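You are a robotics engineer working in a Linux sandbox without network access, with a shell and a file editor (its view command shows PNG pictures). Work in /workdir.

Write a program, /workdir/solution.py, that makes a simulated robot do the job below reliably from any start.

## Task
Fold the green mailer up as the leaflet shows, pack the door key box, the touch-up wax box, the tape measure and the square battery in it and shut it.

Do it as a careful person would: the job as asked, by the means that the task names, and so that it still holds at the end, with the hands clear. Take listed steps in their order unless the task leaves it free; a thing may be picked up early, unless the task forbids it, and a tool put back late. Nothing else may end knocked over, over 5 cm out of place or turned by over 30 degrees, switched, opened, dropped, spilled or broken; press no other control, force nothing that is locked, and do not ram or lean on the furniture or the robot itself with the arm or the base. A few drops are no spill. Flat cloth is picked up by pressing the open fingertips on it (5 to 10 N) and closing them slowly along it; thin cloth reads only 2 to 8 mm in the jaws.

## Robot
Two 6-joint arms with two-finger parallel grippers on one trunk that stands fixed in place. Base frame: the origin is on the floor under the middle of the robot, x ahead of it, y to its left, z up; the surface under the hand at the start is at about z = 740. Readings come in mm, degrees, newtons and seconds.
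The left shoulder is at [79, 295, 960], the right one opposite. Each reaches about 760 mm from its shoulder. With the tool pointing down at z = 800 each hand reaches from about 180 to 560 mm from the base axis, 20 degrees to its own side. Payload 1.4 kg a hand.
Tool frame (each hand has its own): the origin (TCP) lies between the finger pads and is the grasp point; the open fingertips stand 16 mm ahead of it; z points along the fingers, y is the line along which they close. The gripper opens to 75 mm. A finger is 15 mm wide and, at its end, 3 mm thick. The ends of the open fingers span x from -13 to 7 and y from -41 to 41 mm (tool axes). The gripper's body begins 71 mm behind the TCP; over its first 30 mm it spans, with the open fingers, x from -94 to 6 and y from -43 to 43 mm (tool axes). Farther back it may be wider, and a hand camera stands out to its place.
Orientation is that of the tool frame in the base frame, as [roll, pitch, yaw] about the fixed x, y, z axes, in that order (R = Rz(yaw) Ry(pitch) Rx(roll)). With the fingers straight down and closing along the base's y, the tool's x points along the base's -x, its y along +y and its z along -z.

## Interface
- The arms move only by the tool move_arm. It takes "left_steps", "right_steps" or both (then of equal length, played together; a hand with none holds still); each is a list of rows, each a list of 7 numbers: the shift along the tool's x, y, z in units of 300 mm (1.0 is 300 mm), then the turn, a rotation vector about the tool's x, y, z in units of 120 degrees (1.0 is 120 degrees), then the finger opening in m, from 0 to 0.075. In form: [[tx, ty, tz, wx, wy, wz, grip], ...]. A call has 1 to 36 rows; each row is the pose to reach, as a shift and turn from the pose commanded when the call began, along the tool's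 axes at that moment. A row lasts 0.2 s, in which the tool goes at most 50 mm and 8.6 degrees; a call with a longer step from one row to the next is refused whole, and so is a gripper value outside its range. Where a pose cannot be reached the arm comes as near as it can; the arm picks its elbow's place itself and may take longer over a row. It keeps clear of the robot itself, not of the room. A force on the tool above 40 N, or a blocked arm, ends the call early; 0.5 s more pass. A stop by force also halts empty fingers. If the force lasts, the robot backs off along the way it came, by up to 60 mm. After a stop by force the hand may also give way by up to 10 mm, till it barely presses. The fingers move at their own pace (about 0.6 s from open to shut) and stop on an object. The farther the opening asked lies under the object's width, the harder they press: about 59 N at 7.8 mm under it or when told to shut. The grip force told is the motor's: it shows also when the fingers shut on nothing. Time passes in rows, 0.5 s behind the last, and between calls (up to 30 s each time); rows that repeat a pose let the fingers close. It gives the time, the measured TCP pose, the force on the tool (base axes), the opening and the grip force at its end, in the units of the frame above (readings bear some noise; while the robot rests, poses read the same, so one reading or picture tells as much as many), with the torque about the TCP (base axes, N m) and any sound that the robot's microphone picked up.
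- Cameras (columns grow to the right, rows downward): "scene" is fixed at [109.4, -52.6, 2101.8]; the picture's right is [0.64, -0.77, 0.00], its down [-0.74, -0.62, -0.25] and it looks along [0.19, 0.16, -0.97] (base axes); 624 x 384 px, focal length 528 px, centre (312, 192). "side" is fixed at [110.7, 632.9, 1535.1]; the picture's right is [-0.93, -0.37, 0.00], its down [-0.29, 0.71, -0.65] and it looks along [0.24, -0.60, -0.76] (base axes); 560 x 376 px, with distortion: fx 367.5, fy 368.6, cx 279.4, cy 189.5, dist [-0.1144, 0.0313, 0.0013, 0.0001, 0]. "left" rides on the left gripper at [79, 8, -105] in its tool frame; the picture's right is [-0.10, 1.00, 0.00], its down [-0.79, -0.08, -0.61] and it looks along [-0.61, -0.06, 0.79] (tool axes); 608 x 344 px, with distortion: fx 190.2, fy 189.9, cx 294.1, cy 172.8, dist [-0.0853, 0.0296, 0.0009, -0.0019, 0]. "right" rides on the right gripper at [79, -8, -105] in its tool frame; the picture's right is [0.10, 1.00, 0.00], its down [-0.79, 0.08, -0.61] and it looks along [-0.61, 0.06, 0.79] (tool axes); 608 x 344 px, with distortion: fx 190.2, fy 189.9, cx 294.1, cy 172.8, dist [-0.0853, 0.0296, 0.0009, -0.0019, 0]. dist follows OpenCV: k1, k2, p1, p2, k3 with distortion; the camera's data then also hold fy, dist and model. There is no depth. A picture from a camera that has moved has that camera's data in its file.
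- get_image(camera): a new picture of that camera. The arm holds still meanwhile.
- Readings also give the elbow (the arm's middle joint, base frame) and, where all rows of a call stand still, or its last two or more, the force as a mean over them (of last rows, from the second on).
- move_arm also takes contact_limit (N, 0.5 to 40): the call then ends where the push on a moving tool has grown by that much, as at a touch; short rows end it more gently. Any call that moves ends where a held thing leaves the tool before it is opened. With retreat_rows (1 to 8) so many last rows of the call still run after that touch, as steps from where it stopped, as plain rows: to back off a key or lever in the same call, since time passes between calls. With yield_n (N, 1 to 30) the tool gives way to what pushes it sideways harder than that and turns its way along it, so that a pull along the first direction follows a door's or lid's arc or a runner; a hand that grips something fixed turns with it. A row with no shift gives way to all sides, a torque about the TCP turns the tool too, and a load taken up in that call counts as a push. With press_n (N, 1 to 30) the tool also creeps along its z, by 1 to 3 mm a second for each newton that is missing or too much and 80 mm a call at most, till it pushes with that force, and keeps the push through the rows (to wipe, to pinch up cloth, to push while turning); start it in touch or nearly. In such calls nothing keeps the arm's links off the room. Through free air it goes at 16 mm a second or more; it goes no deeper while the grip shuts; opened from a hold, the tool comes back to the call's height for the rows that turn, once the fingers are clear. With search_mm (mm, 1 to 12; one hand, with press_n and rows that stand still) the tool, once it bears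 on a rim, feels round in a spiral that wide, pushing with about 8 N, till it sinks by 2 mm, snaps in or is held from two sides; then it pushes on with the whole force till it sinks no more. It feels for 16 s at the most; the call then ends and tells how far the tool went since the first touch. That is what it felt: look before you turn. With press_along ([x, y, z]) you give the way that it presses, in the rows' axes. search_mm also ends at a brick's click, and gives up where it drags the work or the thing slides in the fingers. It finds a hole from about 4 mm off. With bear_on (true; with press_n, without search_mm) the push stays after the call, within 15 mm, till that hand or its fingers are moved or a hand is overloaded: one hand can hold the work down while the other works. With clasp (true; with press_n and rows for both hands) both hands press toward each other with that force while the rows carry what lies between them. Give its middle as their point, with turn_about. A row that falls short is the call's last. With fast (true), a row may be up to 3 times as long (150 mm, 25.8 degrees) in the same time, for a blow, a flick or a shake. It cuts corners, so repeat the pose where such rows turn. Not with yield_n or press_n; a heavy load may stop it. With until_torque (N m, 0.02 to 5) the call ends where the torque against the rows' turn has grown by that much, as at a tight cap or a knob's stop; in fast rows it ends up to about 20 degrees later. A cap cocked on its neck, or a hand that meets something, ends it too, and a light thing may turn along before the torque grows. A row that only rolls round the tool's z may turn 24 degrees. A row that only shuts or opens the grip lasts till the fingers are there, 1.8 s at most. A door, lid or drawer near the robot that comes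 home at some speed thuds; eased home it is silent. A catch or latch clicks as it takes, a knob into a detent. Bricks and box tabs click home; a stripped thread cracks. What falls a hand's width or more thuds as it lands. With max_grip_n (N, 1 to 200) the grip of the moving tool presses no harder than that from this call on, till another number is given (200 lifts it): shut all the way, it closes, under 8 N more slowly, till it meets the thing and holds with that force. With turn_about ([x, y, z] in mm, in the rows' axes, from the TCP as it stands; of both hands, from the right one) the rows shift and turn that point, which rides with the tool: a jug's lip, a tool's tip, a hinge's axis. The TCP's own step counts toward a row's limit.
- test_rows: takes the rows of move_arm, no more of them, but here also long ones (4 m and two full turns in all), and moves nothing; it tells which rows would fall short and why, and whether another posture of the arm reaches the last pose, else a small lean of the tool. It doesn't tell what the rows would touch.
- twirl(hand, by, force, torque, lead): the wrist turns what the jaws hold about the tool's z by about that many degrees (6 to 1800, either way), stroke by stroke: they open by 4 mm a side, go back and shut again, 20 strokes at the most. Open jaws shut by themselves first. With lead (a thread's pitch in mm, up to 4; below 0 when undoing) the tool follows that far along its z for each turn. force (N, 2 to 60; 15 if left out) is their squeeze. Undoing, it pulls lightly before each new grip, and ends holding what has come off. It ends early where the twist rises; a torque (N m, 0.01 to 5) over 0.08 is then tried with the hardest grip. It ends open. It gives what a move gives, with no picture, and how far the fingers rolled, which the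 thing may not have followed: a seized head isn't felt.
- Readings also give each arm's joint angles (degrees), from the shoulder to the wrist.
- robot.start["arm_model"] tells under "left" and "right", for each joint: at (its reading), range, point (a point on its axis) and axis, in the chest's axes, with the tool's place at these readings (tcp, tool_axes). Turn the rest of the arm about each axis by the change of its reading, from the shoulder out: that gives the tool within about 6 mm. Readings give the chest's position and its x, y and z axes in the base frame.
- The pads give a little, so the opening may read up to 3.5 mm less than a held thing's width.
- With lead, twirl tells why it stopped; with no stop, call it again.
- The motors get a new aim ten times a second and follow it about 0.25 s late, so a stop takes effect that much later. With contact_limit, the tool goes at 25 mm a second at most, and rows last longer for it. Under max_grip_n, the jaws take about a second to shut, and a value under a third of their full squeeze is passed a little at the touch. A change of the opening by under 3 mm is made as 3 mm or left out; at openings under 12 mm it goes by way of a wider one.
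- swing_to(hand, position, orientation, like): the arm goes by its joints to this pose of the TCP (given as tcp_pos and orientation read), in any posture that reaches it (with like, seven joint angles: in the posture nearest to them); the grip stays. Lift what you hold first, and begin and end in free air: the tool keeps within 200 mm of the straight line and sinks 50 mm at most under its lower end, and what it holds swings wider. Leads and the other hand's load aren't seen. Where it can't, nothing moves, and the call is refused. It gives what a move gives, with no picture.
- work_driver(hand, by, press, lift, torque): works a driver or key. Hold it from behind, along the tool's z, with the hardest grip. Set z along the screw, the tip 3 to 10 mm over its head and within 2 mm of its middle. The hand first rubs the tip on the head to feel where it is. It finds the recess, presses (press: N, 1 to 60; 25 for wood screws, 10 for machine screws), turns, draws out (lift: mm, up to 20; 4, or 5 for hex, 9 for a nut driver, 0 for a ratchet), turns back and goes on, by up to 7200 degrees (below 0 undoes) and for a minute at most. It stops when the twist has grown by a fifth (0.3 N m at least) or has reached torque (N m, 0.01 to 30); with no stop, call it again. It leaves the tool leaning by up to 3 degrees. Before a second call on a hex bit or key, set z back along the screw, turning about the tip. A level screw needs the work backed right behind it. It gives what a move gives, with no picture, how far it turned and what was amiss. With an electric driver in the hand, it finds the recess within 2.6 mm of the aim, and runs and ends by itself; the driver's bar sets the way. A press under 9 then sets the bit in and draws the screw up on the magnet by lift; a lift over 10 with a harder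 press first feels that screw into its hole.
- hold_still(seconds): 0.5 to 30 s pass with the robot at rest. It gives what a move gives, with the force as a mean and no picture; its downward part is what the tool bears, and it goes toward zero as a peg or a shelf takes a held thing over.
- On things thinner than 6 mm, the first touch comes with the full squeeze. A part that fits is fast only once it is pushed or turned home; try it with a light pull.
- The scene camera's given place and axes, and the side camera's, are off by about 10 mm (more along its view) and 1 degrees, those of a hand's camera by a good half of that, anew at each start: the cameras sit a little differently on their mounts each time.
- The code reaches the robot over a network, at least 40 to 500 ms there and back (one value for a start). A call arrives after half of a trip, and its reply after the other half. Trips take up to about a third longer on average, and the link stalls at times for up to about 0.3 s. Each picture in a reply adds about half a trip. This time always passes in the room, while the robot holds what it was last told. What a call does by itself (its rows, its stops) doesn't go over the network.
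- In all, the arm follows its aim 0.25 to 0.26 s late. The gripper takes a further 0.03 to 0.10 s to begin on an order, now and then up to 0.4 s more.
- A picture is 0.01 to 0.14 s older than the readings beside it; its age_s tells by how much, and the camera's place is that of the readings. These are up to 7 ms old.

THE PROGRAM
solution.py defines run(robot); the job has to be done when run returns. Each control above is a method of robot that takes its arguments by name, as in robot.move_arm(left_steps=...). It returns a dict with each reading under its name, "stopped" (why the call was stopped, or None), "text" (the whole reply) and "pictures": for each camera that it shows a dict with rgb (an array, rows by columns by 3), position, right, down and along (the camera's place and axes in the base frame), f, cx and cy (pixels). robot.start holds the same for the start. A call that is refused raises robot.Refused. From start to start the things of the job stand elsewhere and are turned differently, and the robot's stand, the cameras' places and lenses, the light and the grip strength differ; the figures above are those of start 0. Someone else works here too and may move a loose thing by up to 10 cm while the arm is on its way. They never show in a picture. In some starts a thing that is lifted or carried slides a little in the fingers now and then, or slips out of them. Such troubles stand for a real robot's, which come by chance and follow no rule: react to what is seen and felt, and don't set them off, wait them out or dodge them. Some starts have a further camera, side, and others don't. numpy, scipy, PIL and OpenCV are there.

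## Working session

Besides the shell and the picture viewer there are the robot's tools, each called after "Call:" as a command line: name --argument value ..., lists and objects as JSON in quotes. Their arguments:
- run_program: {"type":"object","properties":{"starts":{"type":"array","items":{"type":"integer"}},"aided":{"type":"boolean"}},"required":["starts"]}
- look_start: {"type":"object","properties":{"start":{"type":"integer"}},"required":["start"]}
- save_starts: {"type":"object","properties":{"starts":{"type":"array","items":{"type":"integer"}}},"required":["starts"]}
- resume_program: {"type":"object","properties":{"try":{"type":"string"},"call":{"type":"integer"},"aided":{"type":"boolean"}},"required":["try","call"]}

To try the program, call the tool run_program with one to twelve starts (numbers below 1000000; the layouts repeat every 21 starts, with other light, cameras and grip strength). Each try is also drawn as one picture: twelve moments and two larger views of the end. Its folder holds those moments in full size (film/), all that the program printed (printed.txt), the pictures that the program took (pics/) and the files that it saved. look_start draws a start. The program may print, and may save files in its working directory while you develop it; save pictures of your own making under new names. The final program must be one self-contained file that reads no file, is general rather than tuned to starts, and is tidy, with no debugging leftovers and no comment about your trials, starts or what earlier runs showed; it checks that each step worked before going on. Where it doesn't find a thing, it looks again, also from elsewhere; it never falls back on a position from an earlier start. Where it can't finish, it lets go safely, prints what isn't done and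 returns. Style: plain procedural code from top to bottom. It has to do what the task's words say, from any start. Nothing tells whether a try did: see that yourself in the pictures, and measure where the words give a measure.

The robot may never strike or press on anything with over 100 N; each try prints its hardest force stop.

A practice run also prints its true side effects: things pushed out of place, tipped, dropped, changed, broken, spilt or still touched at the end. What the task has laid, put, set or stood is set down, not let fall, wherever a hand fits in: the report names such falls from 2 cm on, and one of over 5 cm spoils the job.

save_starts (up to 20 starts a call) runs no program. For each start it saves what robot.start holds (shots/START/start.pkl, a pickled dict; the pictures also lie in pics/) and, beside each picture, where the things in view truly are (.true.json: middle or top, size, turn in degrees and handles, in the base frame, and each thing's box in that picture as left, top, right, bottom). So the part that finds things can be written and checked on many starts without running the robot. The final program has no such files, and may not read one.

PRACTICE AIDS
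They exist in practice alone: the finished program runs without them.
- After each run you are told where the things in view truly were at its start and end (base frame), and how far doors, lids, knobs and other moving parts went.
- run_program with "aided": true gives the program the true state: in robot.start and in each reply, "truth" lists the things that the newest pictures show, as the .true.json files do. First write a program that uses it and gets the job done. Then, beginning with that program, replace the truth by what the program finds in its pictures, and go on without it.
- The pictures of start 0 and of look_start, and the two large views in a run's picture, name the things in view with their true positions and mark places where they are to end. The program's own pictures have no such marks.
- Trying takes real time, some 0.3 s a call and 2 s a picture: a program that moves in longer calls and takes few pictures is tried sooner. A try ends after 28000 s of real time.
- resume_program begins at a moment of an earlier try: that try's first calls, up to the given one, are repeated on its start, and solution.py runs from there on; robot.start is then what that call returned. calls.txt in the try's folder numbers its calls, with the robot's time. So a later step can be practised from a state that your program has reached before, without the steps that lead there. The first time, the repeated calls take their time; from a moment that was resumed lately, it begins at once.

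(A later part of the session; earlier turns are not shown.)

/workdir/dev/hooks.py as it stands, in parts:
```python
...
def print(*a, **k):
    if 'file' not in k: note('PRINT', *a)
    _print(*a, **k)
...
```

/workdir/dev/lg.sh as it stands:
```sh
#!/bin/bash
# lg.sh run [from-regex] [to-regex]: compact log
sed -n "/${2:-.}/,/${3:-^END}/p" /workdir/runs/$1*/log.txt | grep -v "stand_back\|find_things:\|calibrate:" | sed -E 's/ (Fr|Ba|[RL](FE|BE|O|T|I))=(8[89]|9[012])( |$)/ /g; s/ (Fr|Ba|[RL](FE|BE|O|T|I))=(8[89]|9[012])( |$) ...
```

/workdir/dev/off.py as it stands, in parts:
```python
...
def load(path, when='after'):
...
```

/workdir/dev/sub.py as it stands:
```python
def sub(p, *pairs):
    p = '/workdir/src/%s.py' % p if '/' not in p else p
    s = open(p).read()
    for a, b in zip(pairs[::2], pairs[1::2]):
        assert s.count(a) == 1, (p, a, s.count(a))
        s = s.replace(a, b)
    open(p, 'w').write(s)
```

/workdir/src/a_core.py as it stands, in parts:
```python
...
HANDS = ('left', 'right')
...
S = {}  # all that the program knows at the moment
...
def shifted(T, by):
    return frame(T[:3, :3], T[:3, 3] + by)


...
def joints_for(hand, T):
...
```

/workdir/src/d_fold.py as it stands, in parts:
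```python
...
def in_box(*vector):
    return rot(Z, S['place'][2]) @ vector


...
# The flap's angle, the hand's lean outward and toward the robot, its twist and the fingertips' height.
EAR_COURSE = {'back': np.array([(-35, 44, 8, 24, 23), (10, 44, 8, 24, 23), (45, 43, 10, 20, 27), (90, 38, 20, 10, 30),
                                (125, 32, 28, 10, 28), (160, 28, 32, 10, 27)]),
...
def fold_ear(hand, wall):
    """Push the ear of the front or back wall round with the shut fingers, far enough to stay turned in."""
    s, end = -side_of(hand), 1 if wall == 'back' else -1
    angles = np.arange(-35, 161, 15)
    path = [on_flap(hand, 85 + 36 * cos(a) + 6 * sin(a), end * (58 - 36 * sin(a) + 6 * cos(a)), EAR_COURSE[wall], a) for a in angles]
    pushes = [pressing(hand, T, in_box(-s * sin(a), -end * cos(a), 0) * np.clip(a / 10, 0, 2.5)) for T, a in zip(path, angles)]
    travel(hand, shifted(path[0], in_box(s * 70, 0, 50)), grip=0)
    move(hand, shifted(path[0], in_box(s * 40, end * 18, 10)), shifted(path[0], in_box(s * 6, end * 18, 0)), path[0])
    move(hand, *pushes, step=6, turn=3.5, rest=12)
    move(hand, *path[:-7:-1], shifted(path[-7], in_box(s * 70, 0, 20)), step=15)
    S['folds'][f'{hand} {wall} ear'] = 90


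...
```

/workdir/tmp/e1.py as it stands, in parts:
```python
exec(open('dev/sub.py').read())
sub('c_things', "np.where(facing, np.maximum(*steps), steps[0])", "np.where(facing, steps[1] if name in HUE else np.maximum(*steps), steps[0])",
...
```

```bash
cd /workdir; python3 - <<'E'
exec(open('dev/sub.py').read())
sub('d_fold', "in_box(s * 40, end * 18, 10)), shifted(path[0], in_box(s * 6, end * 18, 0))", "in_box(s * 28, end * 15, 8)), shifted(path[0], in_box(s * 4, end * 15, 0))")
E
python3 tmp/c1.py > tmp/c1_after.txt 2>&1; diff tmp/c1_before.txt tmp/c1_after.txt; W=170 dev/lg.sh 053_start5 "ATTEMPT turning the left ears" "ATTEMPT closing the right" | head -50
```

```text
20c20
<    fold_ear:230 (3 rows): R w15~leaf 14
---
>    fold_ear:230 (4 rows): R body~leaf 7, R w15~leaf 3
73c73
< 982.5999999999995
---
> 984.1999999999994
ATTEMPT turning the left ears in call 213 t420
214 t426 take_front:4 r(136,-90,117) w54 F(0,5,0) box(396,-1,-90) Fr=82 Ba=81 RBE=-9
215 t427 take_front:5 r(45,-64,82) w54 F(2,-4,0) box(396,-1,-90) Fr=82 Ba=81 RBE=-9
217 t429 take_front:7 r(47,-62,37) w54 F(0,0,3) box(396,-1,-90) Fr=82 Ba=81 RBE=-9
218 t430 take_front:8 r(44,-55,38) w3 F(2,-6,2) box(396,1,-89) Fr=85 Ba=80 RBE=-9
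219 t432 slide_mailer:5 r(42,-55,40) w3 F(0,2,-3) box(398,2,-89) Fr=84 Ba=80 RBE=-9
220 t435 take_front:12 r(48,-59,35) w3 F(1,0,13) box(395,-1,-90) Fr=84 Ba=80 RBE=-9
SURVEY 222 (394,0,-90) err [-0.6  0.7  0.2] Fr=86/84 Ba=80/80 RBE=0/-9 LBE=0 cpu 0.5
223 t439 fold_ear:6 l(-182,80,70) w0 F(0,0,2) box(395,-1,-90) Fr=84 Ba=80 RBE=-9 LBE=-9
224 t441 fold_ear:7 l(-110,83,23) w0 F(0,2,2) box(395,-1,-90) Fr=83 Ba=80 LBE=-9
226 t450 fold_ear:8 l(-54,51,33) w0 F(-3,-4,3) box(395,-1,-90) Fr=83 Ba=63 LBE=156
227 t454 fold_ear:9 l(-174,24,46) w0 F(2,-4,1) box(395,-1,-90) Fr=83 
228 t455 fold_ear:6 l(-181,-86,72) w0 F(-1,4,-2) box(395,-1,-90) Fr=83 Ba=65 RBE=-9
229 t457 fold_ear:7 l(-111,-88,22) w0 F(-1,-3,3) box(395,-1,-90) Fr=83 Ba=65 
231 t466 fold_ear:8 l(-55,-48,28) w0 F(-1,4,-1) box(397,-2,-91) Fr=83 Ba=65 LFE=172 
232 t470 fold_ear:9 l(-174,-28,45) w0 F(2,0,-3) box(397,-2,-91) Fr=83 Ba=65 LFE=98 
SURVEY 235 (396,-1,-91) err [-0.1  0.9  0. ] Fr=83/83 Ba=65/65 LFE=89/98 RBE=0/-9 LBE=97/88 cpu 1.2
ATTEMPT turning the right ears in call 235 t474
236 t477 release_front:3 r(43,-60,37) w3 F(1,0,-4) box(397,-1,-91) Fr=83 Ba=65 LFE=98 RBE=-9 
237 t479 release_front:4 r(45,-58,38) w44 F(0,-1,-2) box(397,-1,-91) Fr=83 Ba=65 LFE=98 RBE=-9 
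238 t480 release_front:5 r(134,-76,122) w44 F(-2,3,0) box(397,-1,-91) Fr=83 Ba=65 RBE=-9
SURVEY 242 (397,-1,-91) err [ 0.4 -0.3  0. ] Fr=86 Ba=64 LFE=89/98 RBE=0/-9 LBE=97/88 cpu 1.2
243 t489 take_front:4 l(-136,-90,116) w54 F(1,5,0) box(397,-1,-91) Fr=83 Ba=65 LFE=98 
244 t490 take_front:5 l(-47,-65,79) w54 F(-4,-3,0) box(397,-1,-91) Fr=83 Ba=65 LFE=98 
246 t492 take_front:7 l(-47,-64,36) w54 F(-1,1,3) box(397,-1,-91) Fr=83 Ba=65 LFE=98 
247 t494 take_front:8 l(-43,-55,39) w3 F(-1,-5,1) box(400,-5,-91) Fr=84 Ba=66 LFE=98 
248 t496 slide_mailer:5 l(-45,-59,38) w3 F(2,5,-2) box(397,-1,-90) Fr=85 Ba=67 LFE=98 
249 t499 take_front:12 l(-47,-60,35) w3 F(-1,2,14) box(397,0,-90) Fr=83 Ba=67 LFE=98 
SURVEY 251 (395,1,-89) err [-1.9  0.5  0.5] Fr=86/83 Ba=64/67 Li=6/0 LFE=89/98 RBE=0 LBE=97/88 cpu 0.5
252 t503 fold_ear:6 r(182,81,71) w0 F(0,1,3) box(397,-1,-90) Fr=83 LFE=98 RBE=-9 
253 t504 fold_ear:7 r(126,91,19) w0 F(4,2,2) box(399,2,-88) Fr=83 LFE=98 RBE=-37 
255 t514 fold_ear:8 r(51,57,40) w0 F(1,-3,3) box(399,1,-88) Fr=83 Ba=79 LFE=98 RBE=-18 
256 t517 fold_ear:9 r(176,30,46) w0 F(-1,-4,-1) box(399,1,-88) Fr=83 LFE=98 RBE=-18 
257 t519 fold_ear:6 r(180,-83,76) w0 F(0,3,-3) box(399,1,-88) Fr=83 Ba=79 LFE=98 
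258 t520 fold_ear:7 r(111,-89,23) w0 F(0,-3,2) box(399,1,-88) Fr=83 Ba=79 LFE=98 
260 t530 fold_ear:8 r(53,-46,28) w0 F(1,7,-2) box(399,1,-88) Fr=83 Ba=79 RFE=172 LFE=98 RBE=-18 
261 t533 fold_ear:9 r(175,-26,45) w0 F(0,0,-4) box(399,1,-88) Fr=83 RFE=98 LFE=98 RBE=-18 
SURVEY 264 (397,3,-88) err [-1.9  1.6 -0.4] Fr=84/83 Ba=79/79 RFE=101/98 LFE=89/98 RBE=-12 LBE=97/88 cpu 1.3
265 t542 fold_ear:6 r(182,81,70) w0 F(0,0,2) box(399,1,-88) Fr=83 LFE=98 RBE=-18 
266 t543 fold_ear:7 r(112,80,24) w0 F(1,-1,3) box(399,1,-88) Fr=84 RFE=98 LFE=98 RBE=-44 
268 t553 fold_ear:8 r(51,57,40) w0 F(2,-3,3) box(399,1,-88) Fr=83 Ba=77 RFE=98 LFE=98 RBE=-20 
269 t556 fold_ear:9 r(175,32,50) w0 F(-2,-5,3) box(399,1,-88) Fr=83 RFE=98 LFE=98 RBE=-20 
SURVEY 272 (397,4,-88) err [-1.6  2.1 -0.3] Fr=84/83 Ba=76/77 RFE=101/98 LFE=89/98 RBE=-13 LBE=97/88 cpu 1.5
273 t565 fold_ear:6 r(181,80,71) w0 F(0,0,2) box(399,1,-88) Fr=83 LFE=98 RBE=-20 
274 t566 fold_ear:7 r(112,79,24) w0 F(1,0,2) box(399,1,-88) Fr=84 RFE=98 LFE=98 RBE=-44 
276 t576 fold_ear:8 r(51,56,39) w0 F(1,-4,4) box(399,1,-88) Fr=83 Ba=76 RFE=98 LFE=98 RBE=-21 
277 t579 fold_ear:9 r(175,29,47) w0 F(-1,-5,2) box(399,1,-88) Fr=83 RFE=98 LFE=98 RBE=-21 
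SURVEY 280 (397,4,-88) err [-1.5  2.2 -0.3] Fr=84/83 Ba=76/76 RFE=101/98 LFE=89/98 RBE=-14 LBE=97/88 cpu 1.2
PRINT Not done: turning the right ears in failed. The mailer is not packed and shut.
281 t587 let_go:12 l(-45,-60,35) w19 F(-1,0,-2) box(390,12,-87)^3/3 Fr=80 Ba=76 RFE=98 LFE=93 
```

```bash
cd /workdir; python3 - <<'E'
exec(open('dev/sub.py').read())
sub('d_fold', "np.array([(-35, 44, 8, 24, 23), (10,", "np.array([(-35, 44, 12, 24, 23), (10,", "in_box(s * 28, end * 15, 8)), shifted(path[0], in_box(s * 4, end * 15, 0))", "in_box(s * 28, end * 16, 8)), shifted(path[0], in_box(s * 4, end * 16, 0))")
E
python3 tmp/c1.py > tmp/c1_after.txt 2>&1; diff tmp/c1_before.txt tmp/c1_after.txt; W=200 dev/lg.sh 053_start14 "ATTEMPT folding the tuck" | head -90; cat tmp/s5.py; cat dev/off.py
```

```text
20c20
<    fold_ear:230 (3 rows): R w15~leaf 14
---
>    fold_ear:230 (4 rows): R body~leaf 11, R w15~leaf 13
73c73
< 982.5999999999995
---
> 984.1999999999994
ATTEMPT folding the tuck flap call 435 t937
436 t942 take_front:4 r(136,-88,117) w54 F(-1,4,0) box(383,8,-93) RO=90 RT=94 RI=85
437 t944 take_front:5 r(46,-61,81) w54 F(3,-4,1) box(383,8,-93) LFE=90 RT=94 RI=85
439 t946 take_front:7 r(46,-61,38) w54 F(0,1,3) box(383,8,-93) LFE=90 RT=94 RI=85
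440 t948 take_front:8 r(44,-55,39) w2 F(3,-6,2) box(380,8,-94) LFE=90 RT=94 RI=85
441 t950 slide_mailer:5 r(54,-43,39) w2 F(2,-6,2) box(388,2,-90) LFE=90 RT=94 RI=85
442 t952 take_front:12 r(46,-59,37) w2 F(-1,-2,12) box(388,1,-90) LFE=90 RT=94 RI=85
SURVEY 444 (387,1,-90) err [-1.2 -0.6 -0.2] Fr=90/90 Ba=90/90 RFE=90/90 LFE=90/90 RBE=90/90 RO=90/90 RT=90/94 RI=90/85 cpu 0.7
445 t957 crease_tuck:1 l(-109,53,213) w51 F(-2,7,0) box(388,1,-90) RBE=90 RT=94 RI=85
446 t959 crease_tuck:2 l(-52,50,193) w51 F(-1,2,3) box(388,1,-90) RBE=90 RT=94 RI=85
447 t961 crease_tuck:3 l(-52,54,194) w2 F(-1,-7,0) box(388,1,-90) RBE=90 RT=94 RI=85
449 t970 crease_tuck:6 l(-52,54,167) w2 F(-6,-1,5) box(388,1,-90) Li=-10 Tu=89 RT=94 LT=93 RI=85
450 t973 crease_tuck:7 l(-52,20,186) w2 F(1,6,0) box(388,1,-90) Li=6 Tu=40 RT=94 RI=85
451 t974 crease_tuck:8 l(-53,25,191) w24 F(-1,-4,0) box(388,1,-90) Tu=41 RT=94 RI=85
452 t976 crease_tuck:9 l(-120,9,217) w24 F(2,4,0) box(388,1,-90) RBE=90 RT=94 RI=85
SURVEY 457 (387,2,-90) err [-1.   0.8 -0. ] Fr=90/91 Ba=90/91 Tu=40 RFE=90/90 LFE=90/90 RBE=90/90 RO=90/90 RT=90/94 RI=90/85 cpu 0.9
ATTEMPT folding the left wing call 457 t985
458 t991 fold_wing:6 l(-190,15,137) w0 F(1,1,2) box(388,1,-90) RBE=90 RT=94 RI=85
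459 t993 fold_wing:7 l(-114,77,105) w0 F(-2,6,-2) box(388,1,-90) LBE=90 RT=94 LT=93 RI=85
461 t1006 fold_wing:8 l(-45,53,118) w0 F(-3,-5,1) box(389,0,-91) Li=-7 Tu=41 LW=156 RT=94 LT=93 RI=85
462 t1010 fold_wing:9 l(-167,17,125) w0 F(1,0,-3) box(389,0,-91) RBE=90 LW=88 RT=94 LT=93 RI=85
SURVEY 465 (390,1,-90) err [0.3 0.3 0.3] Fr=90/91 Ba=90/89 Tu=40 RFE=90/90 LFE=90/90 RBE=90/90 LW=99 RO=90/90 RT=90/94 RI=90/86 cpu 1.0
ATTEMPT folding the right wing call 465 t1015
466 t1018 release_front:3 r(42,-53,39) w2 F(0,3,-3) box(390,2,-91) LFE=90 RT=94 RI=86
467 t1020 release_front:4 r(46,-56,35) w44 F(-1,5,-2) box(390,2,-91) LFE=90 RT=94 RI=86
468 t1022 release_front:5 r(132,-76,119) w44 F(-3,3,1) box(390,2,-91) Tu=41 LW=88 RT=94 RI=86
SURVEY 472 (389,2,-91) err [-1.5  0.  -0.2] Tu=40/41 LFE=90/90 LBE=90/90 LW=99/88 RO=90/90 LO=90/90 RT=90/94 LT=90/93 LI=90/86 cpu 1.1
473 t1032 take_front:4 l(-136,-86,117) w54 F(0,5,1) box(390,2,-91) Tu=41 LW=88 LT=93 LI=86
474 t1033 take_front:5 l(-46,-61,83) w54 F(-4,-4,0) box(390,2,-91) Tu=41 LW=88 LT=93 LI=86
476 t1035 take_front:7 l(-46,-60,39) w54 F(0,1,3) box(390,2,-91) LFE=90 LW=88 LT=93 LI=86
477 t1037 take_front:8 l(-44,-54,39) w2 F(-1,-7,1) box(387,0,-91) LFE=90 LW=88 LT=93 LI=86
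478 t1039 slide_mailer:5 l(-42,-51,39) w2 F(-3,-6,1) box(391,-2,-91) LFE=90 LW=88 LT=93 LI=86
479 t1042 take_front:12 l(-46,-58,37) w2 F(0,-2,12) box(391,-2,-91) LFE=90 LW=88 LT=93 LI=86
SURVEY 481 (391,-2,-91) err [ 0.  -0.3  0.2] Fr=90/90 Ba=90/89 Tu=40 RFE=90/90 LFE=90/90 LBE=90/90 LW=99/88 LO=90/90 LT=90/93 LI=90/86 cpu 0.6
482 t1047 fold_wing:6 r(191,16,136) w0 F(0,0,2) box(391,-2,-91) LBE=90 LW=88 LT=93 LI=86
483 t1049 fold_wing:7 r(114,74,108) w0 F(1,5,-1) box(391,-2,-91) LBE=90 LW=88 RT=94 LT=93 LI=86
485 t1062 fold_wing:8 r(44,52,119) w0 F(3,-6,2) box(390,-2,-91) Li=-6 Tu=41 RW=165 RT=94 LT=93 LI=86
486 t1066 fold_wing:9 r(167,14,123) w0 F(-1,0,-4) box(390,-2,-91) LBE=90 RW=92 LW=88 RT=94 LT=93 LI=86
SURVEY 489 (391,-2,-91) err [-0.5  0.1 -0.2] Fr=90/90 Ba=90/89 Tu=40 RFE=90/90 LFE=90/90 LBE=90/90 RW=95 LW=99/88 LO=90/90 LT=90/93 LI=90/86 cpu 1.1
ATTEMPT shutting the lid call 489 t1071
490 t1075 release_front:3 l(-44,-54,40) w2 F(-2,-1,-2) box(391,-2,-91) LFE=90 LW=88 LT=93 LI=86
491 t1076 release_front:4 l(-44,-54,38) w44 F(0,2,3) box(391,-2,-91) LFE=90 LW=88 LT=93 LI=86
492 t1078 release_front:5 l(-132,-74,120) w44 F(1,5,0) box(391,-2,-91) Tu=41 RW=92 LW=88 LT=93 LI=86
SURVEY 496 (389,-1,-91) err [-2.   1.1 -0.3] Tu=40/41 RFE=90/90 RBE=90/90 RW=95/92 LW=99/88 RO=90/90 LO=90/90 RT=90/94 LT=90/93 RI=90/86 cpu 1.2
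497 t1088 press_tuck:6 r(155,31,225) w60 F(-1,7,2) box(391,-2,-91) Tu=41 RW=92 LW=88 RT=94 LT=93 RI=86
498 t1091 press_tuck:7 r(5,60,222) w60 F(5,-8,-3) box(391,-2,-91) Tu=41 RW=92 LW=88 RT=94 LT=93 RI=86
GLANCE 501 (392,-3,-91) err [ 0.4 -1.  -0.3] Li=-1/-1 Tu=44/41
502 t1095 press_tuck:10 r(9,56,199) w60 F(-4,7,1) box(391,-2,-91) Tu=46 RW=92 LW=88 RT=94 LT=93 RI=86
503 t1097 press_tuck:12 r(9,52,179) w60 F(1,0,3) box(391,-2,-91) Tu=45 RW=92 LW=88 RT=94 LT=93 RI=86
504 t1098 press_tuck:12 r(16,46,159) w57 F(0,0,2) box(391,-2,-91) Tu=45 RW=92 LW=88 RT=94 LT=93 RI=86
505 t1100 press_tuck:12 r(16,41,146) w53 F(0,0,2) box(391,-2,-91) Tu=45 RW=92 LW=88 RT=94 LT=93 RI=86
GLANCE 508 (392,-3,-91) err [ 0.6 -1.1 -0.2] Li=-2/-1 Tu=43/45
PRINT Trouble with shutting the lid: the finger missed the tuck flap.
509 t1104 let_go:12 r(16,41,145) w69 F(1,-2,1) box(391,-2,-91) Tu=45 RW=92 LW=88 RT=94 LT=93 RI=86
510 t1107 let_go:13 r(52,39,267) w69 F(3,-9,-5) box(391,-2,-91) Tu=45 RW=92 LW=88 RT=94 LT=93 RI=86
SURVEY 514 (390,-1,-91) err [-1.4  0.5 -0.4] Tu=129/45 RFE=90/90 RBE=90/90 RW=95/92 LW=99/88 RO=90/90 LO=90/90 RT=90/94 LT=90/93 RI=90/86 cpu 1.8
515 t1118 press_tuck:6 r(156,32,225) w60 F(-2,6,2) box(391,-2,-91) Tu=45 RW=92 LW=88 RT=94 LT=93 RI=86
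516 t1120 press_tuck:7 r(6,59,221) w60 F(6,-9,-3) box(391,-2,-91) Tu=45 RW=92 LW=88 RT=94 LT=93 RI=86
GLANCE 519 (395,-2,-91) err [ 3.5 -0.4 -0.1] Li=-0/-1 Tu=42/45
520 t1125 press_tuck:10 r(8,53,202) w60 F(-4,7,4) box(391,-2,-91) Tu=62 RW=92 LW=88 RT=94 LT=93 RI=86
521 t1126 press_tuck:12 r(8,51,185) w60 F(0,0,6) box(391,-2,-91)^4/4 Tu=82 RW=92 LW=88 RT=94 LT=93 RI=86
522 t1128 press_tuck:12 r(12,43,165) w57 F(-1,0,6) box(391,-2,-91) Tu=100 RW=92 LW=88 RT=94 LT=93 RI=86
523 t1129 press_tuck:12 r(11,37,153) w51 F(1,-1,5) box(391,-2,-91) Tu=111 RW=92 LW=88 RT=94 LT=93 RI=86
GLANCE 526 (393,-3,-91) err [ 1.3 -1.2 -0.1] Li=-1/1 Tu=113/114
527 t1134 shut_lid:5 r(11,38,148) w39 F(-1,-1,5) box(391,-2,-91) Tu=119 RW=92 LW=88 RT=94 LT=93 RI=86
528 t1134 shut_lid:5 r(11,37,140) w33 F(-2,3,5) box(391,-2,-91) Li=3 Tu=132 RW=92 LW=88 RT=94 LT=93 RI=86
529 t1136 shut_lid:5 r(9,33,138) w26 F(-3,6,3) box(391,-2,-91) Li=6 Tu=140 RW=92 LW=88 RT=94 LT=93 RI=86
530 t1138 shut_lid:5 r(9,18,134) w27/4 F(-1,7,4) box(391,-2,-91) Li=14 Tu=138 RW=92 LW=88 RT=94 LT=93 RI=86
531 t1139 shut_lid:5 r(9,1,124) w27/3 F(-2,5,3) box(391,-2,-91) Li=29 Tu=137 RW=92 LW=88 RT=94 LT=93 RI=86
532 t1141 shut_lid:5 r(8,-15,102) w27/4 F(-2,3,2) box(391,-2,-91) Li=50 Tu=138 RW=92 LW=88 RT=94 RI=86
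533 t1142 shut_lid:5 r(9,-26,84) w27/4 F(0,1,5) box(391,-2,-91) Li=66 Tu=136 RW=92 LW=88 RT=94 RI=86
534 t1144 shut_lid:5 r(9,-30,68) w27/3 F(0,0,5) box(391,-2,-91) Li=78 Tu=134 RW=92 LW=89 RT=94 RI=86
535 t1146 shut_lid:7 r(9,-33,73) w42 F(0,1,-1) box(391,-2,-91) Li=74 Tu=105 RW=92 LW=89 RT=94 RI=86
536 t1148 shut_lid:7 r(9,-45,72) w56 F(4,-4,3) box(380,-1,-91) Li=77 Tu=100 RW=92 LW=89 RT=94 RI=86
537 t1150 shut_lid:7 r(10,-51,67) w66 F(3,-3,4) box(380,-1,-91) Li=86 Tu=94 RW=92 LW=89 RT=94 RI=86
538 t1152 shut_lid:7 r(12,-51,61) w66 F(0,-2,14) box(380,-1,-91) Li=91 Tu=89 RW=92 RT=94 RI=86
539 t1156 shut_lid:8 r(12,-51,61) w66 F(1,0,14) box(380,-1,-91) Li=92 Tu=88 RW=92 RT=94 RI=86
540 t1159 shut_lid:9 r(7,-53,117) w66 F(0,0,-3) box(380,-1,-91) Li=91 Tu=88 RW=92 LW=89 RT=94 LT=93 RI=86
SURVEY 544 (375,-1,-91) err [-5.   0.4  0. ] Li=95 Tu=90 RBE=90/90 LBE=90/90 RW=95/92 LW=99/89 RO=90/90 LO=90/90 RT=90/94 LT=90/93 RI=90/86 LI=90/86 cpu 1.7
PRINT The mailer is folded, packed and shut.
END t1164 calls 544
import os,re; os.environ['OMP_NUM_THREADS']=os.environ['OPENBLAS_NUM_THREADS']='1'
exec(open('/workdir/dev/off.py').read()); cv2.setNumThreads(1)
src=open('src/c_things.py').read()
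a=src.index('def stand_out'); b=src.index('def spot_thing')
exec(src[a:b].replace('np.maximum(*steps)','steps[1] if FOOT else np.maximum(*steps)'))
V=[(0,4,0.1),(1,4,0.1),(1,4,0),(1,8,0),(1,2,0),(0,2,0)]
def one(f):
    global FOOT
    d=load(f); n=d['name']; t=mapped(d,n); p=posed(d['pics'][-1]); per=90 if n=='tape measure' else 180
    out=[]
    for FOOT,g,h in V:
        HUE['touch-up wax box']=(1,h)
        c,q=spot_thing(p,n,g,d['near']); e=rot(Z,-t[2])@np.r_[q[:2]-t[:2],0]; out.append((c,abs(e[0]),abs(e[1]),(q[2]-t[2]+per/2)%per-per/2))
    return f,n,np.linalg.norm(d['near'][:2]-t[:2]),out
from multiprocessing import Pool
with Pool(2) as p: R=p.map(one,sorted(glob.glob('runs/05[03]_*/spot_*')+glob.glob('runs/049_*/spot_*')),4)
for n in SIZE:
    A=np.array([r[3] for r in R if r[1]==n and r[2]<60]); print(n,len(A),'\n min clear',A[...,0].min(0),'median',np.median(A[...,0],0),'\n along rms',np.sqrt((A[...,1]**2).mean(0)),'max',A[...,1].max(0),'\n across rms',np.sqrt((A[...,2]**2).mean(0)),'max',A[...,2].max(0),'\n ang rms',np.sqrt((A[...,3]**2).mean(0)),'max',np.abs(A[...,3]).max(0))
# offline helpers on hook pickles
import pickle, glob, sys, copy, time
for f in 'a_core b_model c_see c_things d_fold e_pack f_run'.split(): exec(open('/workdir/src/%s.py' % f).read())
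np.set_printoptions(precision=1, suppress=True, linewidth=220)
def short(n): return 'Tip' if n == 'base' else ''.join(w[0] for w in n.split()).upper() if ' ' in n else n[0].upper() + n[1]
def load(path, when='after'):
    d = pickle.load(open(path, 'rb')); S.clear(); S.update(copy.deepcopy(d.get(when) or d['after'])); S['folds'].setdefault('base', 0.0)
    for p in d['pics']:
        p['rgb'] = p['rgb'].astype(np.float32); p['green'] = green_share(p['rgb'])
    import os
    if 'scene' in S and 'other green' not in S:
        c = pickle.load(open(sorted(glob.glob(os.path.dirname(path) + '/cal_*'))[-1], 'rb')); p = c['pics'][-1]; p['rgb'] = p['rgb'].astype(np.float32); p['green'] = green_share(p['rgb'])
        S['other green'] = (cv2.blur(p['green'], (7, 7)) > 0.6) & (cv2.dilate(silhouette(p, S['scene'], c['after']['place'], {}), np.ones((15, 15))) == 0)
    return d
def mapped(d, name='green mailer'):
    if name not in d['truth']: return None
    T = (np.eye(4) if d['map'] is None else d['map']) @ on_table(d['truth'][name][:3])
    return np.r_[T[:2, 3], np.degrees(np.arctan2(T[1, 0], T[0, 0]))]
def view(pic, gamma=0.6, scale=2, crop=None, lines=(), mask=True):
    im = (255 * (pic['rgb'] / 255) ** gamma).astype(np.uint8)
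    if mask and 'clear' in pic: im = (im * (0.65 + 0.35 * pic['clear'][..., None])).astype(np.uint8)
    im = cv2.resize(im, None, fx=scale, fy=scale, interpolation=cv2.INTER_CUBIC)
    for pts, col in lines:
        cv2.polylines(im, [np.round(8 * ((project(pic, pic['camera'], pts)[0] + 0.5) * scale - 0.5)).astype(np.int32)], True, col, 1, cv2.LINE_AA, 3)
    if crop is not None:
        c, w, h = crop
        x, y = ((project(pic, pic['camera'], c)[0] + 0.5) * scale).astype(int)
        im = np.pad(im, ((2000, 2000), (2000, 2000), (0, 0)))[2000 + y - h // 2:2000 + y + h // 2, 2000 + x - w // 2:2000 + x + w // 2]
    return np.ascontiguousarray(im)
def thing_line(name, place, col, z=THICK): return apply(on_table(place), np.array([(1, 1, 0), (1, -1, 0), (-1, -1, 0), (-1, 1, 0)]) * [*np.divide(SIZE[name], 2), 0] + z * Z), col
def box_lines(place, folds, col=(255, 255, 0), only=None):
    F = panel_frames(folds)
    return [(apply(on_table(place) @ F[n], np.pad(np.array(PANELS[n][3], float), ((0, 0), (0, 1))) + CARD / 2 * Z), col) for n in PANELS if only is None or n in only]
def sheet(ims, cols, path='/workdir/tmp/m.png', tags=None):
    h, w = max(i.shape[0] for i in ims), max(i.shape[1] for i in ims)
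    out = np.zeros((h * -(-len(ims) // cols), w * cols, 3), np.uint8)
    for k, im in enumerate(ims):
        im = im if im.ndim == 3 else np.repeat(np.clip(im * 255, 0, 255).astype(np.uint8)[..., None], 3, 2)
        im = im.copy()
        if tags: cv2.putText(im, str(tags[k]), (3, 12), 0, 0.42, (255, 255, 255), 1, cv2.LINE_AA)
        out[k // cols * h:k // cols * h + im.shape[0], k % cols * w:k % cols * w + im.shape[1]] = im
    cv2.imwrite(path, out[..., ::-1])
```

```bash
cd /workdir; grep -n "SHORT\|STOP" runs/053_*/log.txt | cut -c1-220 | head -20; python3 - <<'E'
exec(open('/workdir/dev/off.py').read())
for r in ('14','7','18'):
  print(r)
  for f in sorted(glob.glob('runs/053_start%s/survey_*'%r)):
    d=pickle.load(open(f,'rb')); S.clear(); S.update(d['after'])
    out=[]
    for p in d['pics']:
        if p['name'] in HANDS:
            h=p['name']; q=p['joints']; e=q-joints_for(h,S['command'][h])
            out.append('%s %s'%(h[0], e))
    if int(f[-8:-4])>330 and (r=='14' or int(f[-8:-4])>430): print(f[-8:-4],*out)
E
```

```text
runs/053_start18/log.txt:269:  314 t744 seat_side_wall:8 l(-73,-7,34) w20 F(-15,-3,11) box(391,-5,-91) Fr=90 RFE=90 LFE=95 LBE=95 RO=90 LO=91 RT=94 LT=84 RI=86 LI=79 SHORT the arm would meet the other arm; short by 3.0 m
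runs/053_start7/log.txt:114:  140 t274 drag_blank:22 l(-33,-57,4) w0 F(-1,2,0) r(149,54,4) w0 F(1,0,2) box(399,39,-164)  STOP stopped in row 26 (right hand): the force on the tool passed its limit at 40 N (the readin
14
0346 l [-2.6  1.5  2.  -0.8 -2.9 -2. ]
0353 l [-2.5  1.4  1.9 -0.6 -2.7 -2.1] r [ 0.2 -1.3  1.4 -0.8 -0.8 -0.8]
0362 r [ 0.2 -1.1  1.  -0.6 -0.6 -0.4]
0373 l [-2.  -0.2  1.3 -0.3 -0.7 -2. ] r [ 0.1 -0.9  0.8 -0.5 -0.6 -0.5]
0384 r [ 0.1 -0.9  0.7 -0.5 -0.5 -0.4]
0395 l [-2.  -0.3  1.7 -0.5 -1.  -2. ] r [ 0.1 -0.8  0.6 -0.5 -0.5 -0.4]
0404 l [-2.  -0.2  1.5 -0.4 -1.2 -2.2]
0415 l [-2.1 -0.1  1.2 -0.4 -1.3 -2.2] r [ 0.1 -1.4  1.5 -0.9  1.1  0.7]
0424 l [-2.2  0.1  0.9 -0.2 -1.4 -2.3]
0435 l [-2.2  0.2  0.8 -0.2 -1.4 -2.3] r [ 0.4 -1.1  0.7 -0.4  1.2  0.8]
0444 l [-2.2  0.2  0.8 -0.2 -1.5 -2.4]
0457 l [-0.2 -1.1 -0.7 -0.4 -0.9 -0.6]
0465 l [-0.4  1.1  0.9 -0.9 -0.9  0.9]
0472 l [-0.3  1.   0.7 -0.7 -0.8  0.5] r [ 0.2 -1.   0.9 -0.4 -0.8 -1.1]
0481 r [ 0.1 -1.   0.8 -0.5 -0.8 -0.8]
0489 r [-0.5  1.3  1.  -0.4 -0.8  0.6]
0496 l [ 0.3 -1.2  1.1 -1.  -0.8 -0.6] r [-0.4  1.1  0.9 -0.3 -0.7  0.4]
0514 l [ 0.1 -0.7  0.2 -0.3 -0.8 -0.4] r [ 0.3  0.9 -0.4  0.3  0.9 -1. ]
0544 l [ 0.  -0.5 -0.1 -0.2 -0.7 -0.3] r [ 0.4 -1.2  1.2 -0.5  1.  -0.7]
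7
0436 l [ 0.1 -1.5  1.3 -1.   1.2  0.6] r [ 0.  -1.2  0.6 -0.5 -0.5 -0.5]
0445 r [ 0.  -1.   0.4 -0.4 -0.5 -0.6]
0456 l [ 0.3 -1.   0.4 -0.7  0.9  0.5] r [ 0.  -0.9  0.3 -0.3 -0.4 -0.4]
0465 l [ 0.1 -0.9  0.3 -0.6  0.6  0.4]
0476 l [ 0.1 -0.8  0.2 -0.5  0.5  0.3] r [ 0.1 -1.1  0.6 -0.4  1.2  0.4]
0485 l [ 0.1 -0.8  0.2 -0.6  0.5  0.4]
0496 l [ 0.  -0.7  0.1 -0.5  0.5  0.4] r [ 0.2 -1.1  0.8 -0.5  1.2  0.4]
0505 l [ 0.  -0.7  0.1 -0.5  0.5  0.4]
0516 l [ 0.3 -1.4  0.8 -0.5 -0.9 -0.6]
0524 l [-0.4  0.9  1.1 -0.8 -0.9  1. ]
0531 l [-0.3  0.8  0.9 -0.7 -0.8  0.6] r [ 0.2 -1.2  0.8 -0.5 -0.5 -0.9]
0540 r [ 0.1 -1.   0.5 -0.3 -0.5 -0.6]
0548 r [-0.4  1.2  0.8 -0.6 -1.   0.7]
0555 l [ 0.2 -1.4  0.8 -0.4 -0.7 -0.8] r [-0.3  1.   0.6 -0.6 -0.9  0.4]
0585 l [ 0.  -1.1  0.4 -0.3 -0.6 -0.6] r [ 0.1 -1.3  1.1 -0.8  1.  -0.6]
18
0432 l [ 0.2 -1.4  0.9 -0.6 -0.8 -0.6]
0440 l [-0.4  1.2  0.5 -0.3 -0.7  0.8]
0447 l [-0.2  1.   0.3 -0.2 -0.5  0.6] r [ 0.3 -0.9  1.  -0.7 -0.7 -0.8]
0456 r [ 0.2 -0.8  0.8 -0.6 -0.6 -0.5]
0464 r [-0.3  1.3  0.8 -0.4 -1.1  0.7]
0471 l [ 0.1 -1.2  0.7 -0.5 -0.9 -0.9] r [-0.2  1.2  0.7 -0.3 -1.   0.4]
0501 l [ 0.  -0.9  0.1 -0.3 -0.6 -0.2] r [ 0.2 -1.1  1.2 -0.6  0.9 -0.7]
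```

```bash
cd /workdir; python3 - <<'E'
exec(open('/workdir/dev/off.py').read())
for f in sorted(glob.glob('runs/053_start14/survey_*')):
    d=pickle.load(open(f,'rb')); S.clear(); S.update(d['after'])
    out=[]
    for p in d['pics']:
        if p['name'] in HANDS:
            h=p['name']; q=p['joints']; e=q-joints_for(h,S['command'][h])
            out.append('%s %s'%(h[0], e))
    if 200<int(f[-8:-4])<350: print(f[-8:-4],*out)
E
ls runs/053_start14 | grep -v pkl; head -c 1500 runs/053_start14/calls.txt
```

```text
0211 l [ 0.2  0.3  1.  -0.5  1.  -0.9] r [-0.2 -1.2  1.2 -0.7  1.  -0.5]
0220 l [ 0.2  0.2  0.7 -0.4  0.8 -0.4]
0233 l [ 0.3  1.2  0.7 -0.5 -0.6  0.8]
0240 l [ 0.2  1.1  0.5 -0.3 -0.5  0.4] r [ 0.4 -1.1  0.9 -0.6  0.9 -0.7]
0249 r [ 0.3 -1.   0.7 -0.4  0.9 -0.4]
0262 r [ 0.5  0.9  1.2 -0.8 -0.6  0.9]
0300 r [-0.3  0.8  1.2 -0.6 -1.   0.6]
0307 l [ 0.3 -0.8  0.6 -0.4 -0.8 -1. ] r [-0.3  0.7  1.  -0.4 -0.9  0.5]
0316 l [ 0.2 -0.8  0.5 -0.3 -0.8 -0.5]
0346 l [-2.6  1.5  2.  -0.8 -2.9 -2. ]
calls.txt
film
film.png
log.txt
pics
printed.txt
solution.py
1 2.5 s move_arm
2 2.7 s get_image
3 4.5 s move_arm
4 4.7 s get_image
5 7.2 s move_arm
6 7.4 s get_image
7 10.9 s move_arm
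8 11.2 s get_image
9 15.1 s move_arm
10 15.3 s get_image
11 18.6 s move_arm
12 18.8 s get_image
13 21.3 s move_arm
14 21.6 s get_image
15 25.9 s move_arm
16 26.1 s get_image
17 30.0 s move_arm
18 33.0 s move_arm
19 33.2 s get_image
20 35.7 s move_arm
21 35.9 s get_image
22 39.4 s move_arm
23 39.7 s get_image
24 43.6 s move_arm
25 43.8 s get_image
26 47.1 s move_arm
27 47.4 s get_image
28 49.8 s move_arm
29 50.1 s get_image
30 54.4 s move_arm
31 54.6 s get_image
32 58.5 s move_arm
33 61.3 s get_image
34 63.1 s move_arm
35 63.3 s get_image
36 63.8 s get_image
37 64.2 s get_image
38 72.5 s move_arm
39 72.8 s get_image
40 74.4 s move_arm
41 76.4 s move_arm
42 77.9 s move_arm
43 79.3 s move_arm
44 80.8 s move_arm
45 84.2 s move_arm
46 89.0 s move_arm
47 89.2 s get_image
48 89.6 s get_image
49 90.0 s get_image
50 94.9 s move_arm
51 95.1 s get_image
52 96.7 s move_arm
53 98.7 s move_arm
54 100.2 s move_arm
55 101.5 s move_arm
56 105.5 s move_arm
57 106.4 s move_arm
58 108.4 s move_arm
59 109.7 s move_arm
60 111.2 s move_arm
61 112.6 s move_arm
62 116.2 s move_arm
63 116.4 s get_image
64 116.8 s get_image
65 117.2 s get_image
66 122.2 s move_arm
67 122.4 s get_image
68 124.0 s move_arm
69 126.0 s move_arm
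70 127.5 s move_arm
71 128.9 s move_arm
72 133.0 s move_arm
73 134.0 s move_arm
74 135.9 s move_arm
75 137.3 s move_arm
76 138.8 s move_arm
77 140.2 s move_arm
```

```bash
cd /workdir; W=200 dev/lg.sh 053_start14 "ATTEMPT closing the left" "ATTEMPT packing the door" | cut -c1-150; sed -n 316,346p runs/053_start14/calls.txt | tr '\n' ';'; grep -rn "short" runs/053_start14/printed.txt | head -3; grep -rhn "short by" runs/0*/log.txt runs/0*/printed.txt | sed -E 's/.*(SHORT|fall|Rows|row)/\1/' | cut -c1-200 | sort | uniq -c | sort -rn | head -20
```

```text
ATTEMPT closing the left side wall call 300 t678
301 t682 release_front:3 l(-45,-54,40) w2 F(0,-3,-1) box(387,5,-89) LFE=99 RI=85
302 t683 release_front:4 l(-44,-55,39) w44 F(-2,-5,1) box(387,4,-89) LFE=99 RI=85
303 t685 release_front:5 l(-133,-75,119) w44 F(2,3,0) box(387,4,-89) LFE=99 
SURVEY 307 (386,4,-89) err [-1.  -0.4 -0.3] LFE=95/99 LBE=97/88 RO=90/90 RT=90/94 RI=90/85 cpu 1.2
308 t694 take_front:4 r(135,-86,118) w54 F(0,5,0) box(387,4,-89) RO=90 RT=94 RI=85
309 t696 take_front:5 r(45,-61,82) w54 F(4,-4,0) box(387,4,-89) LFE=99 RT=94 RI=85
311 t698 take_front:7 r(46,-61,38) w54 F(1,0,3) box(387,4,-89) LFE=99 RT=94 RI=85
312 t700 take_front:8 r(45,-56,38) w2 F(1,-6,2) box(383,5,-90) LFE=99 RT=94 RI=85
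313 t702 slide_mailer:5 r(48,-50,39) w2 F(2,-5,1) box(389,2,-90) LFE=99 RT=94 RI=85
314 t705 take_front:12 r(47,-59,36) w2 F(1,2,15) box(390,1,-90) LFE=99 RT=94 RI=85
SURVEY 316 (389,1,-90) err [-1.3 -0.  -0.3] Fr=88/90 Ba=90/88 RFE=90/90 LFE=95/99 RBE=90/90 LBE=97 RO=90/90 RT=90/94 RI=90/85 cpu 0.7
317 t708 roll:3 l(-201,-10,108) w0 F(0,0,2) box(390,1,-90) RBE=90 RT=94 RI=85
318 t711 get_under_flap:4 l(-239,-32,25) w0 F(1,1,3) r(45,-60,66) w2 F(1,0,-5) box(382,2,-90)^28/0 RBE=90 RT=94 RI=85
319 t713 get_under_flap:5 l(-197,-31,5) w0 F(-1,0,2) box(380,1,-90)^27/0 RBE=90 RT=94 RI=85
320 t717 get_under_flap:6 l(-165,-15,40) w0 F(-3,4,-3) r(52,-60,36) w2 F(3,1,17) box(385,-4,-92) LFE=99 LO=23 RT=94 LT=10 RI=85 LI=9
322 t728 crease_wall_top:4 l(-65,-9,58) w0 F(-1,-3,14) box(385,-4,-92) LFE=99 RT=94 LT=87 RI=85
323 t732 crease_wall_top:5 l(-149,-5,62) w0 F(3,-4,4) box(385,-4,-92) LFE=99 LO=51 RT=94 LT=49 RI=85
324 t734 roll_side_wall:2 l(-160,-6,59) w0 F(3,-4,2) box(385,-4,-92) LFE=99 LO=51 RT=94 LT=49 RI=85
325 t736 roll_side_wall:6 l(-113,-14,79) w40 F(-2,5,-3) box(385,-4,-92) LFE=99 LO=58 RT=94 LT=49 RI=85
326 t738 roll_side_wall:6 l(-85,-14,65) w66 F(-2,0,3) box(385,-3,-92) LFE=99 LO=70 RT=94 LT=65 RI=85 LI=3
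327 t740 roll_side_wall:6 l(-68,-13,47) w72 F(-2,2,3) box(385,-3,-92) LFE=99 LO=83 RT=94 LT=75 RI=85 LI=5
328 t742 roll_side_wall:6 l(-63,-10,40) w64 F(0,3,-2) box(385,-4,-92) LFE=99 RT=94 LT=85 RI=85 LI=7
329 t743 roll_side_wall:6 l(-64,-7,34) w54 F(0,0,-4) box(385,-4,-92) LFE=94 RT=94 LT=98 RI=85 LI=14
330 t745 roll_side_wall:6 l(-65,-6,31) w42 F(-3,-4,3) box(386,-4,-92) LFE=94 RT=94 LT=99 RI=85 LI=29
331 t746 roll_side_wall:6 l(-71,-6,27) w28 F(-4,-3,3) box(386,-4,-92) LFE=93 RT=94 LT=99 RI=85 LI=51
332 t748 roll_side_wall:6 l(-73,-6,27) w20/13 F(-4,-5,3) box(386,-4,-92) LBE=89 RT=94 LT=98 RI=85 LI=62
333 t749 roll_side_wall:6 l(-73,-6,27) w20 F(-7,-4,4) box(386,-4,-92) LBE=89 RT=94 LT=97 RI=85 LI=63
334 t750 seat_side_wall:5 l(-76,-4,30) w19/9 F(6,6,-6) box(385,-3,-92) LBE=89 RT=94 LT=94 RI=85 LI=68
335 t752 seat_side_wall:6 l(-80,-5,32) w12 F(4,3,-5) box(385,-3,-91) LBE=89 RT=94 LT=73 RI=85 LI=101
336 t754 seat_side_wall:8 l(-80,-9,29) w10 F(-11,-5,6) box(385,-2,-91) LBE=90 RT=94 LT=78 RI=85 LI=102
337 t756 seat_side_wall:8 l(-80,-8,30) w14 F(-12,-3,8) box(386,-3,-92) LBE=90 RT=94 LT=83 RI=85 LI=98 heard: click, click
338 t758 seat_side_wall:9 l(-86,-10,32) w20 F(5,4,-2) box(386,-3,-92) LBE=90 RT=94 LT=84 RI=85 LI=95
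339 t759 seat_side_wall:10 l(-87,-10,31) w24 F(-2,-3,0) box(386,-2,-92) LBE=90 RT=94 LT=84 RI=85 LI=95
340 t761 seat_side_wall:11 l(-107,-13,101) w30 F(3,3,0) box(386,-1,-91) RO=90 RT=94 LT=84 RI=85 LI=95
341 t764 press_side_wall:3 l(-75,-6,78) w0 F(0,-2,4) box(386,-1,-91) LBE=90 RT=94 LT=84 RI=85 LI=95
342 t768 press_side_wall:4 l(-73,-5,54) w0 F(1,2,18) box(386,-1,-91) LBE=90 RT=94 LT=93 RI=85 LI=87
343 t771 press_side_wall:5 l(-174,-18,108) w0 F(1,0,-4) box(386,-1,-91) RBE=90 RT=94 LT=93 RI=85
SURVEY 346 (385,-2,-91) err [-1.4 -1.3 -0.3] Fr=88/89 Ba=88/89 RFE=90/90 LFE=95/90 RBE=90/90 LBE=97 RO=90/90 RT=90/94 RI=90/85 cpu 1.4
347 t779 release_front:3 r(45,-53,38) w2 F(0,-2,-2) box(384,0,-91) LFE=90 RT=94 RI=85
348 t780 release_front:4 r(44,-54,39) w44 F(1,-6,1) box(384,1,-92) LFE=90 RT=94 RI=85
349 t782 release_front:5 r(133,-75,119) w44 F(-1,3,0) box(384,1,-92) RO=90 RT=94 RI=85
SURVEY 353 (382,0,-91) err [-2.8 -1.   0.3] LFE=90/90 RBE=90/90 RO=90/90 LO=90/90 RT=90/94 LT=90/93 LI=90/86 cpu 1.1
THING door key box [294.  413.7 -60.3] true [293.1 413.2 120.3] [748.   0.] in box [-411.2  -97.7]
THING touch-up wax box [386.3 345.   -1. ] true [388.7 344.3 179.3] [748.   0.] in box [-344.8   -3.7]
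THING tape measure [ 390.  -345.3  -91. ] true [ 392.1 -345.8   89.3] [748.   0.] in box [345.2  16.9]
THING square battery [ 483. -344.   -2.] true [ 490.1 -344.6   -0.7] [748.   0.] in box [341.6 109.9]
ATTEMPT packing the door key box call 353 t786
316 705.5 s get_image;317 708.2 s move_arm;318 710.6 s move_arm;319 712.7 s move_arm;320 716.7 s move_arm;321 724.7 s move_arm;322 728.5 s move_arm;323 732.4 s move_arm;324 733.6 s move_arm;325 736.1 s move_arm;326 738.1 s move_arm;327 739.9 s move_arm;328 741.5 s move_arm;329 743.2 s move_arm;330 744.8 s move_arm;331 746.4 s move_arm;332 747.6 s move_arm;333 748.8 s move_arm;334 750.5 s move_arm;335 752.0 s move_arm;336 754.4 s move_arm;337 756.0 s move_arm;338 757.9 s move_arm;339 759.1 s move_arm;340 760.8 s move_arm;341 763.6 s move_arm;342 768.0 s move_arm;343 771.3 s move_arm;344 774.9 s move_arm;345 775.1 s get_image;346 775.5 s get_image;      2 row 1: the arm would meet the robot's body; short by 29.0 mm and 0.0 degrees; no clear posture reaches the last pose from here; it does with the tool turned by [-12.0, 8.0, -5.0] degrees about the bas
      2 row 1: joint 4 at its end (1 is at the shoulder); short by 15.0 mm and 1.0 degrees)
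      2 SHORT the arm would meet the robot's body; short by 6.0 mm and 2.0 degrees
      2 SHORT the arm would meet the other arm; short by 3.0 mm and 3.0 degrees
      1 row 7: the arm would meet the other arm; short by 10.0 mm and 0.0 degrees)
      1 row 7: joint 4 at its end (1 is at the shoulder); short by 3.0 mm and 5.0 degrees)
      1 row 2: the arm would meet the robot's body; short by 21.0 mm and 1.0 degrees)
      1 row 2: joint 4 at its end (1 is at the shoulder); short by 7.0 mm and 4.0 degrees)
      1 row 2: joint 4 at its end (1 is at the shoulder); short by 10.0 mm and 8.0 degrees)
      1 row 1: the arm would meet the robot's body; short by 130.0 mm and 0.0 degrees; no clear posture reaches the last pose from here)
      1 row 1: the arm is stretched; short by 132.0 mm and 0.0 degrees; no clear posture reaches the last pose from here)
      1 row 1: joint 4 at its end (1 is at the shoulder); short by 9.0 mm and 2.0 degrees)
      1 row 1: joint 4 at its end (1 is at the shoulder); short by 6.0 mm and 2.0 degrees)
      1 row 1: joint 4 at its end (1 is at the shoulder); short by 5.0 mm and 0.0 degrees)
      1 row 1: joint 4 at its end (1 is at the shoulder); short by 4.0 mm and 3.0 degrees)
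      1 row 1: joint 4 at its end (1 is at the shoulder); short by 17.0 mm and 2.0 degrees)
      1 row 1: joint 4 at its end (1 is at the shoulder); short by 12.0 mm and 2.0 degrees)
      1 row 1: joint 4 at its end (1 is at the shoulder); short by 10.0 mm and 0.0 degrees)
      1 row 18: joint 4 at its end (1 is at the shoulder); short by 8.0 mm and 4.0 degrees)
      1 row 13: joint 4 at its end (1 is at the shoulder); short by 5.0 mm and 6.0 degrees)
```

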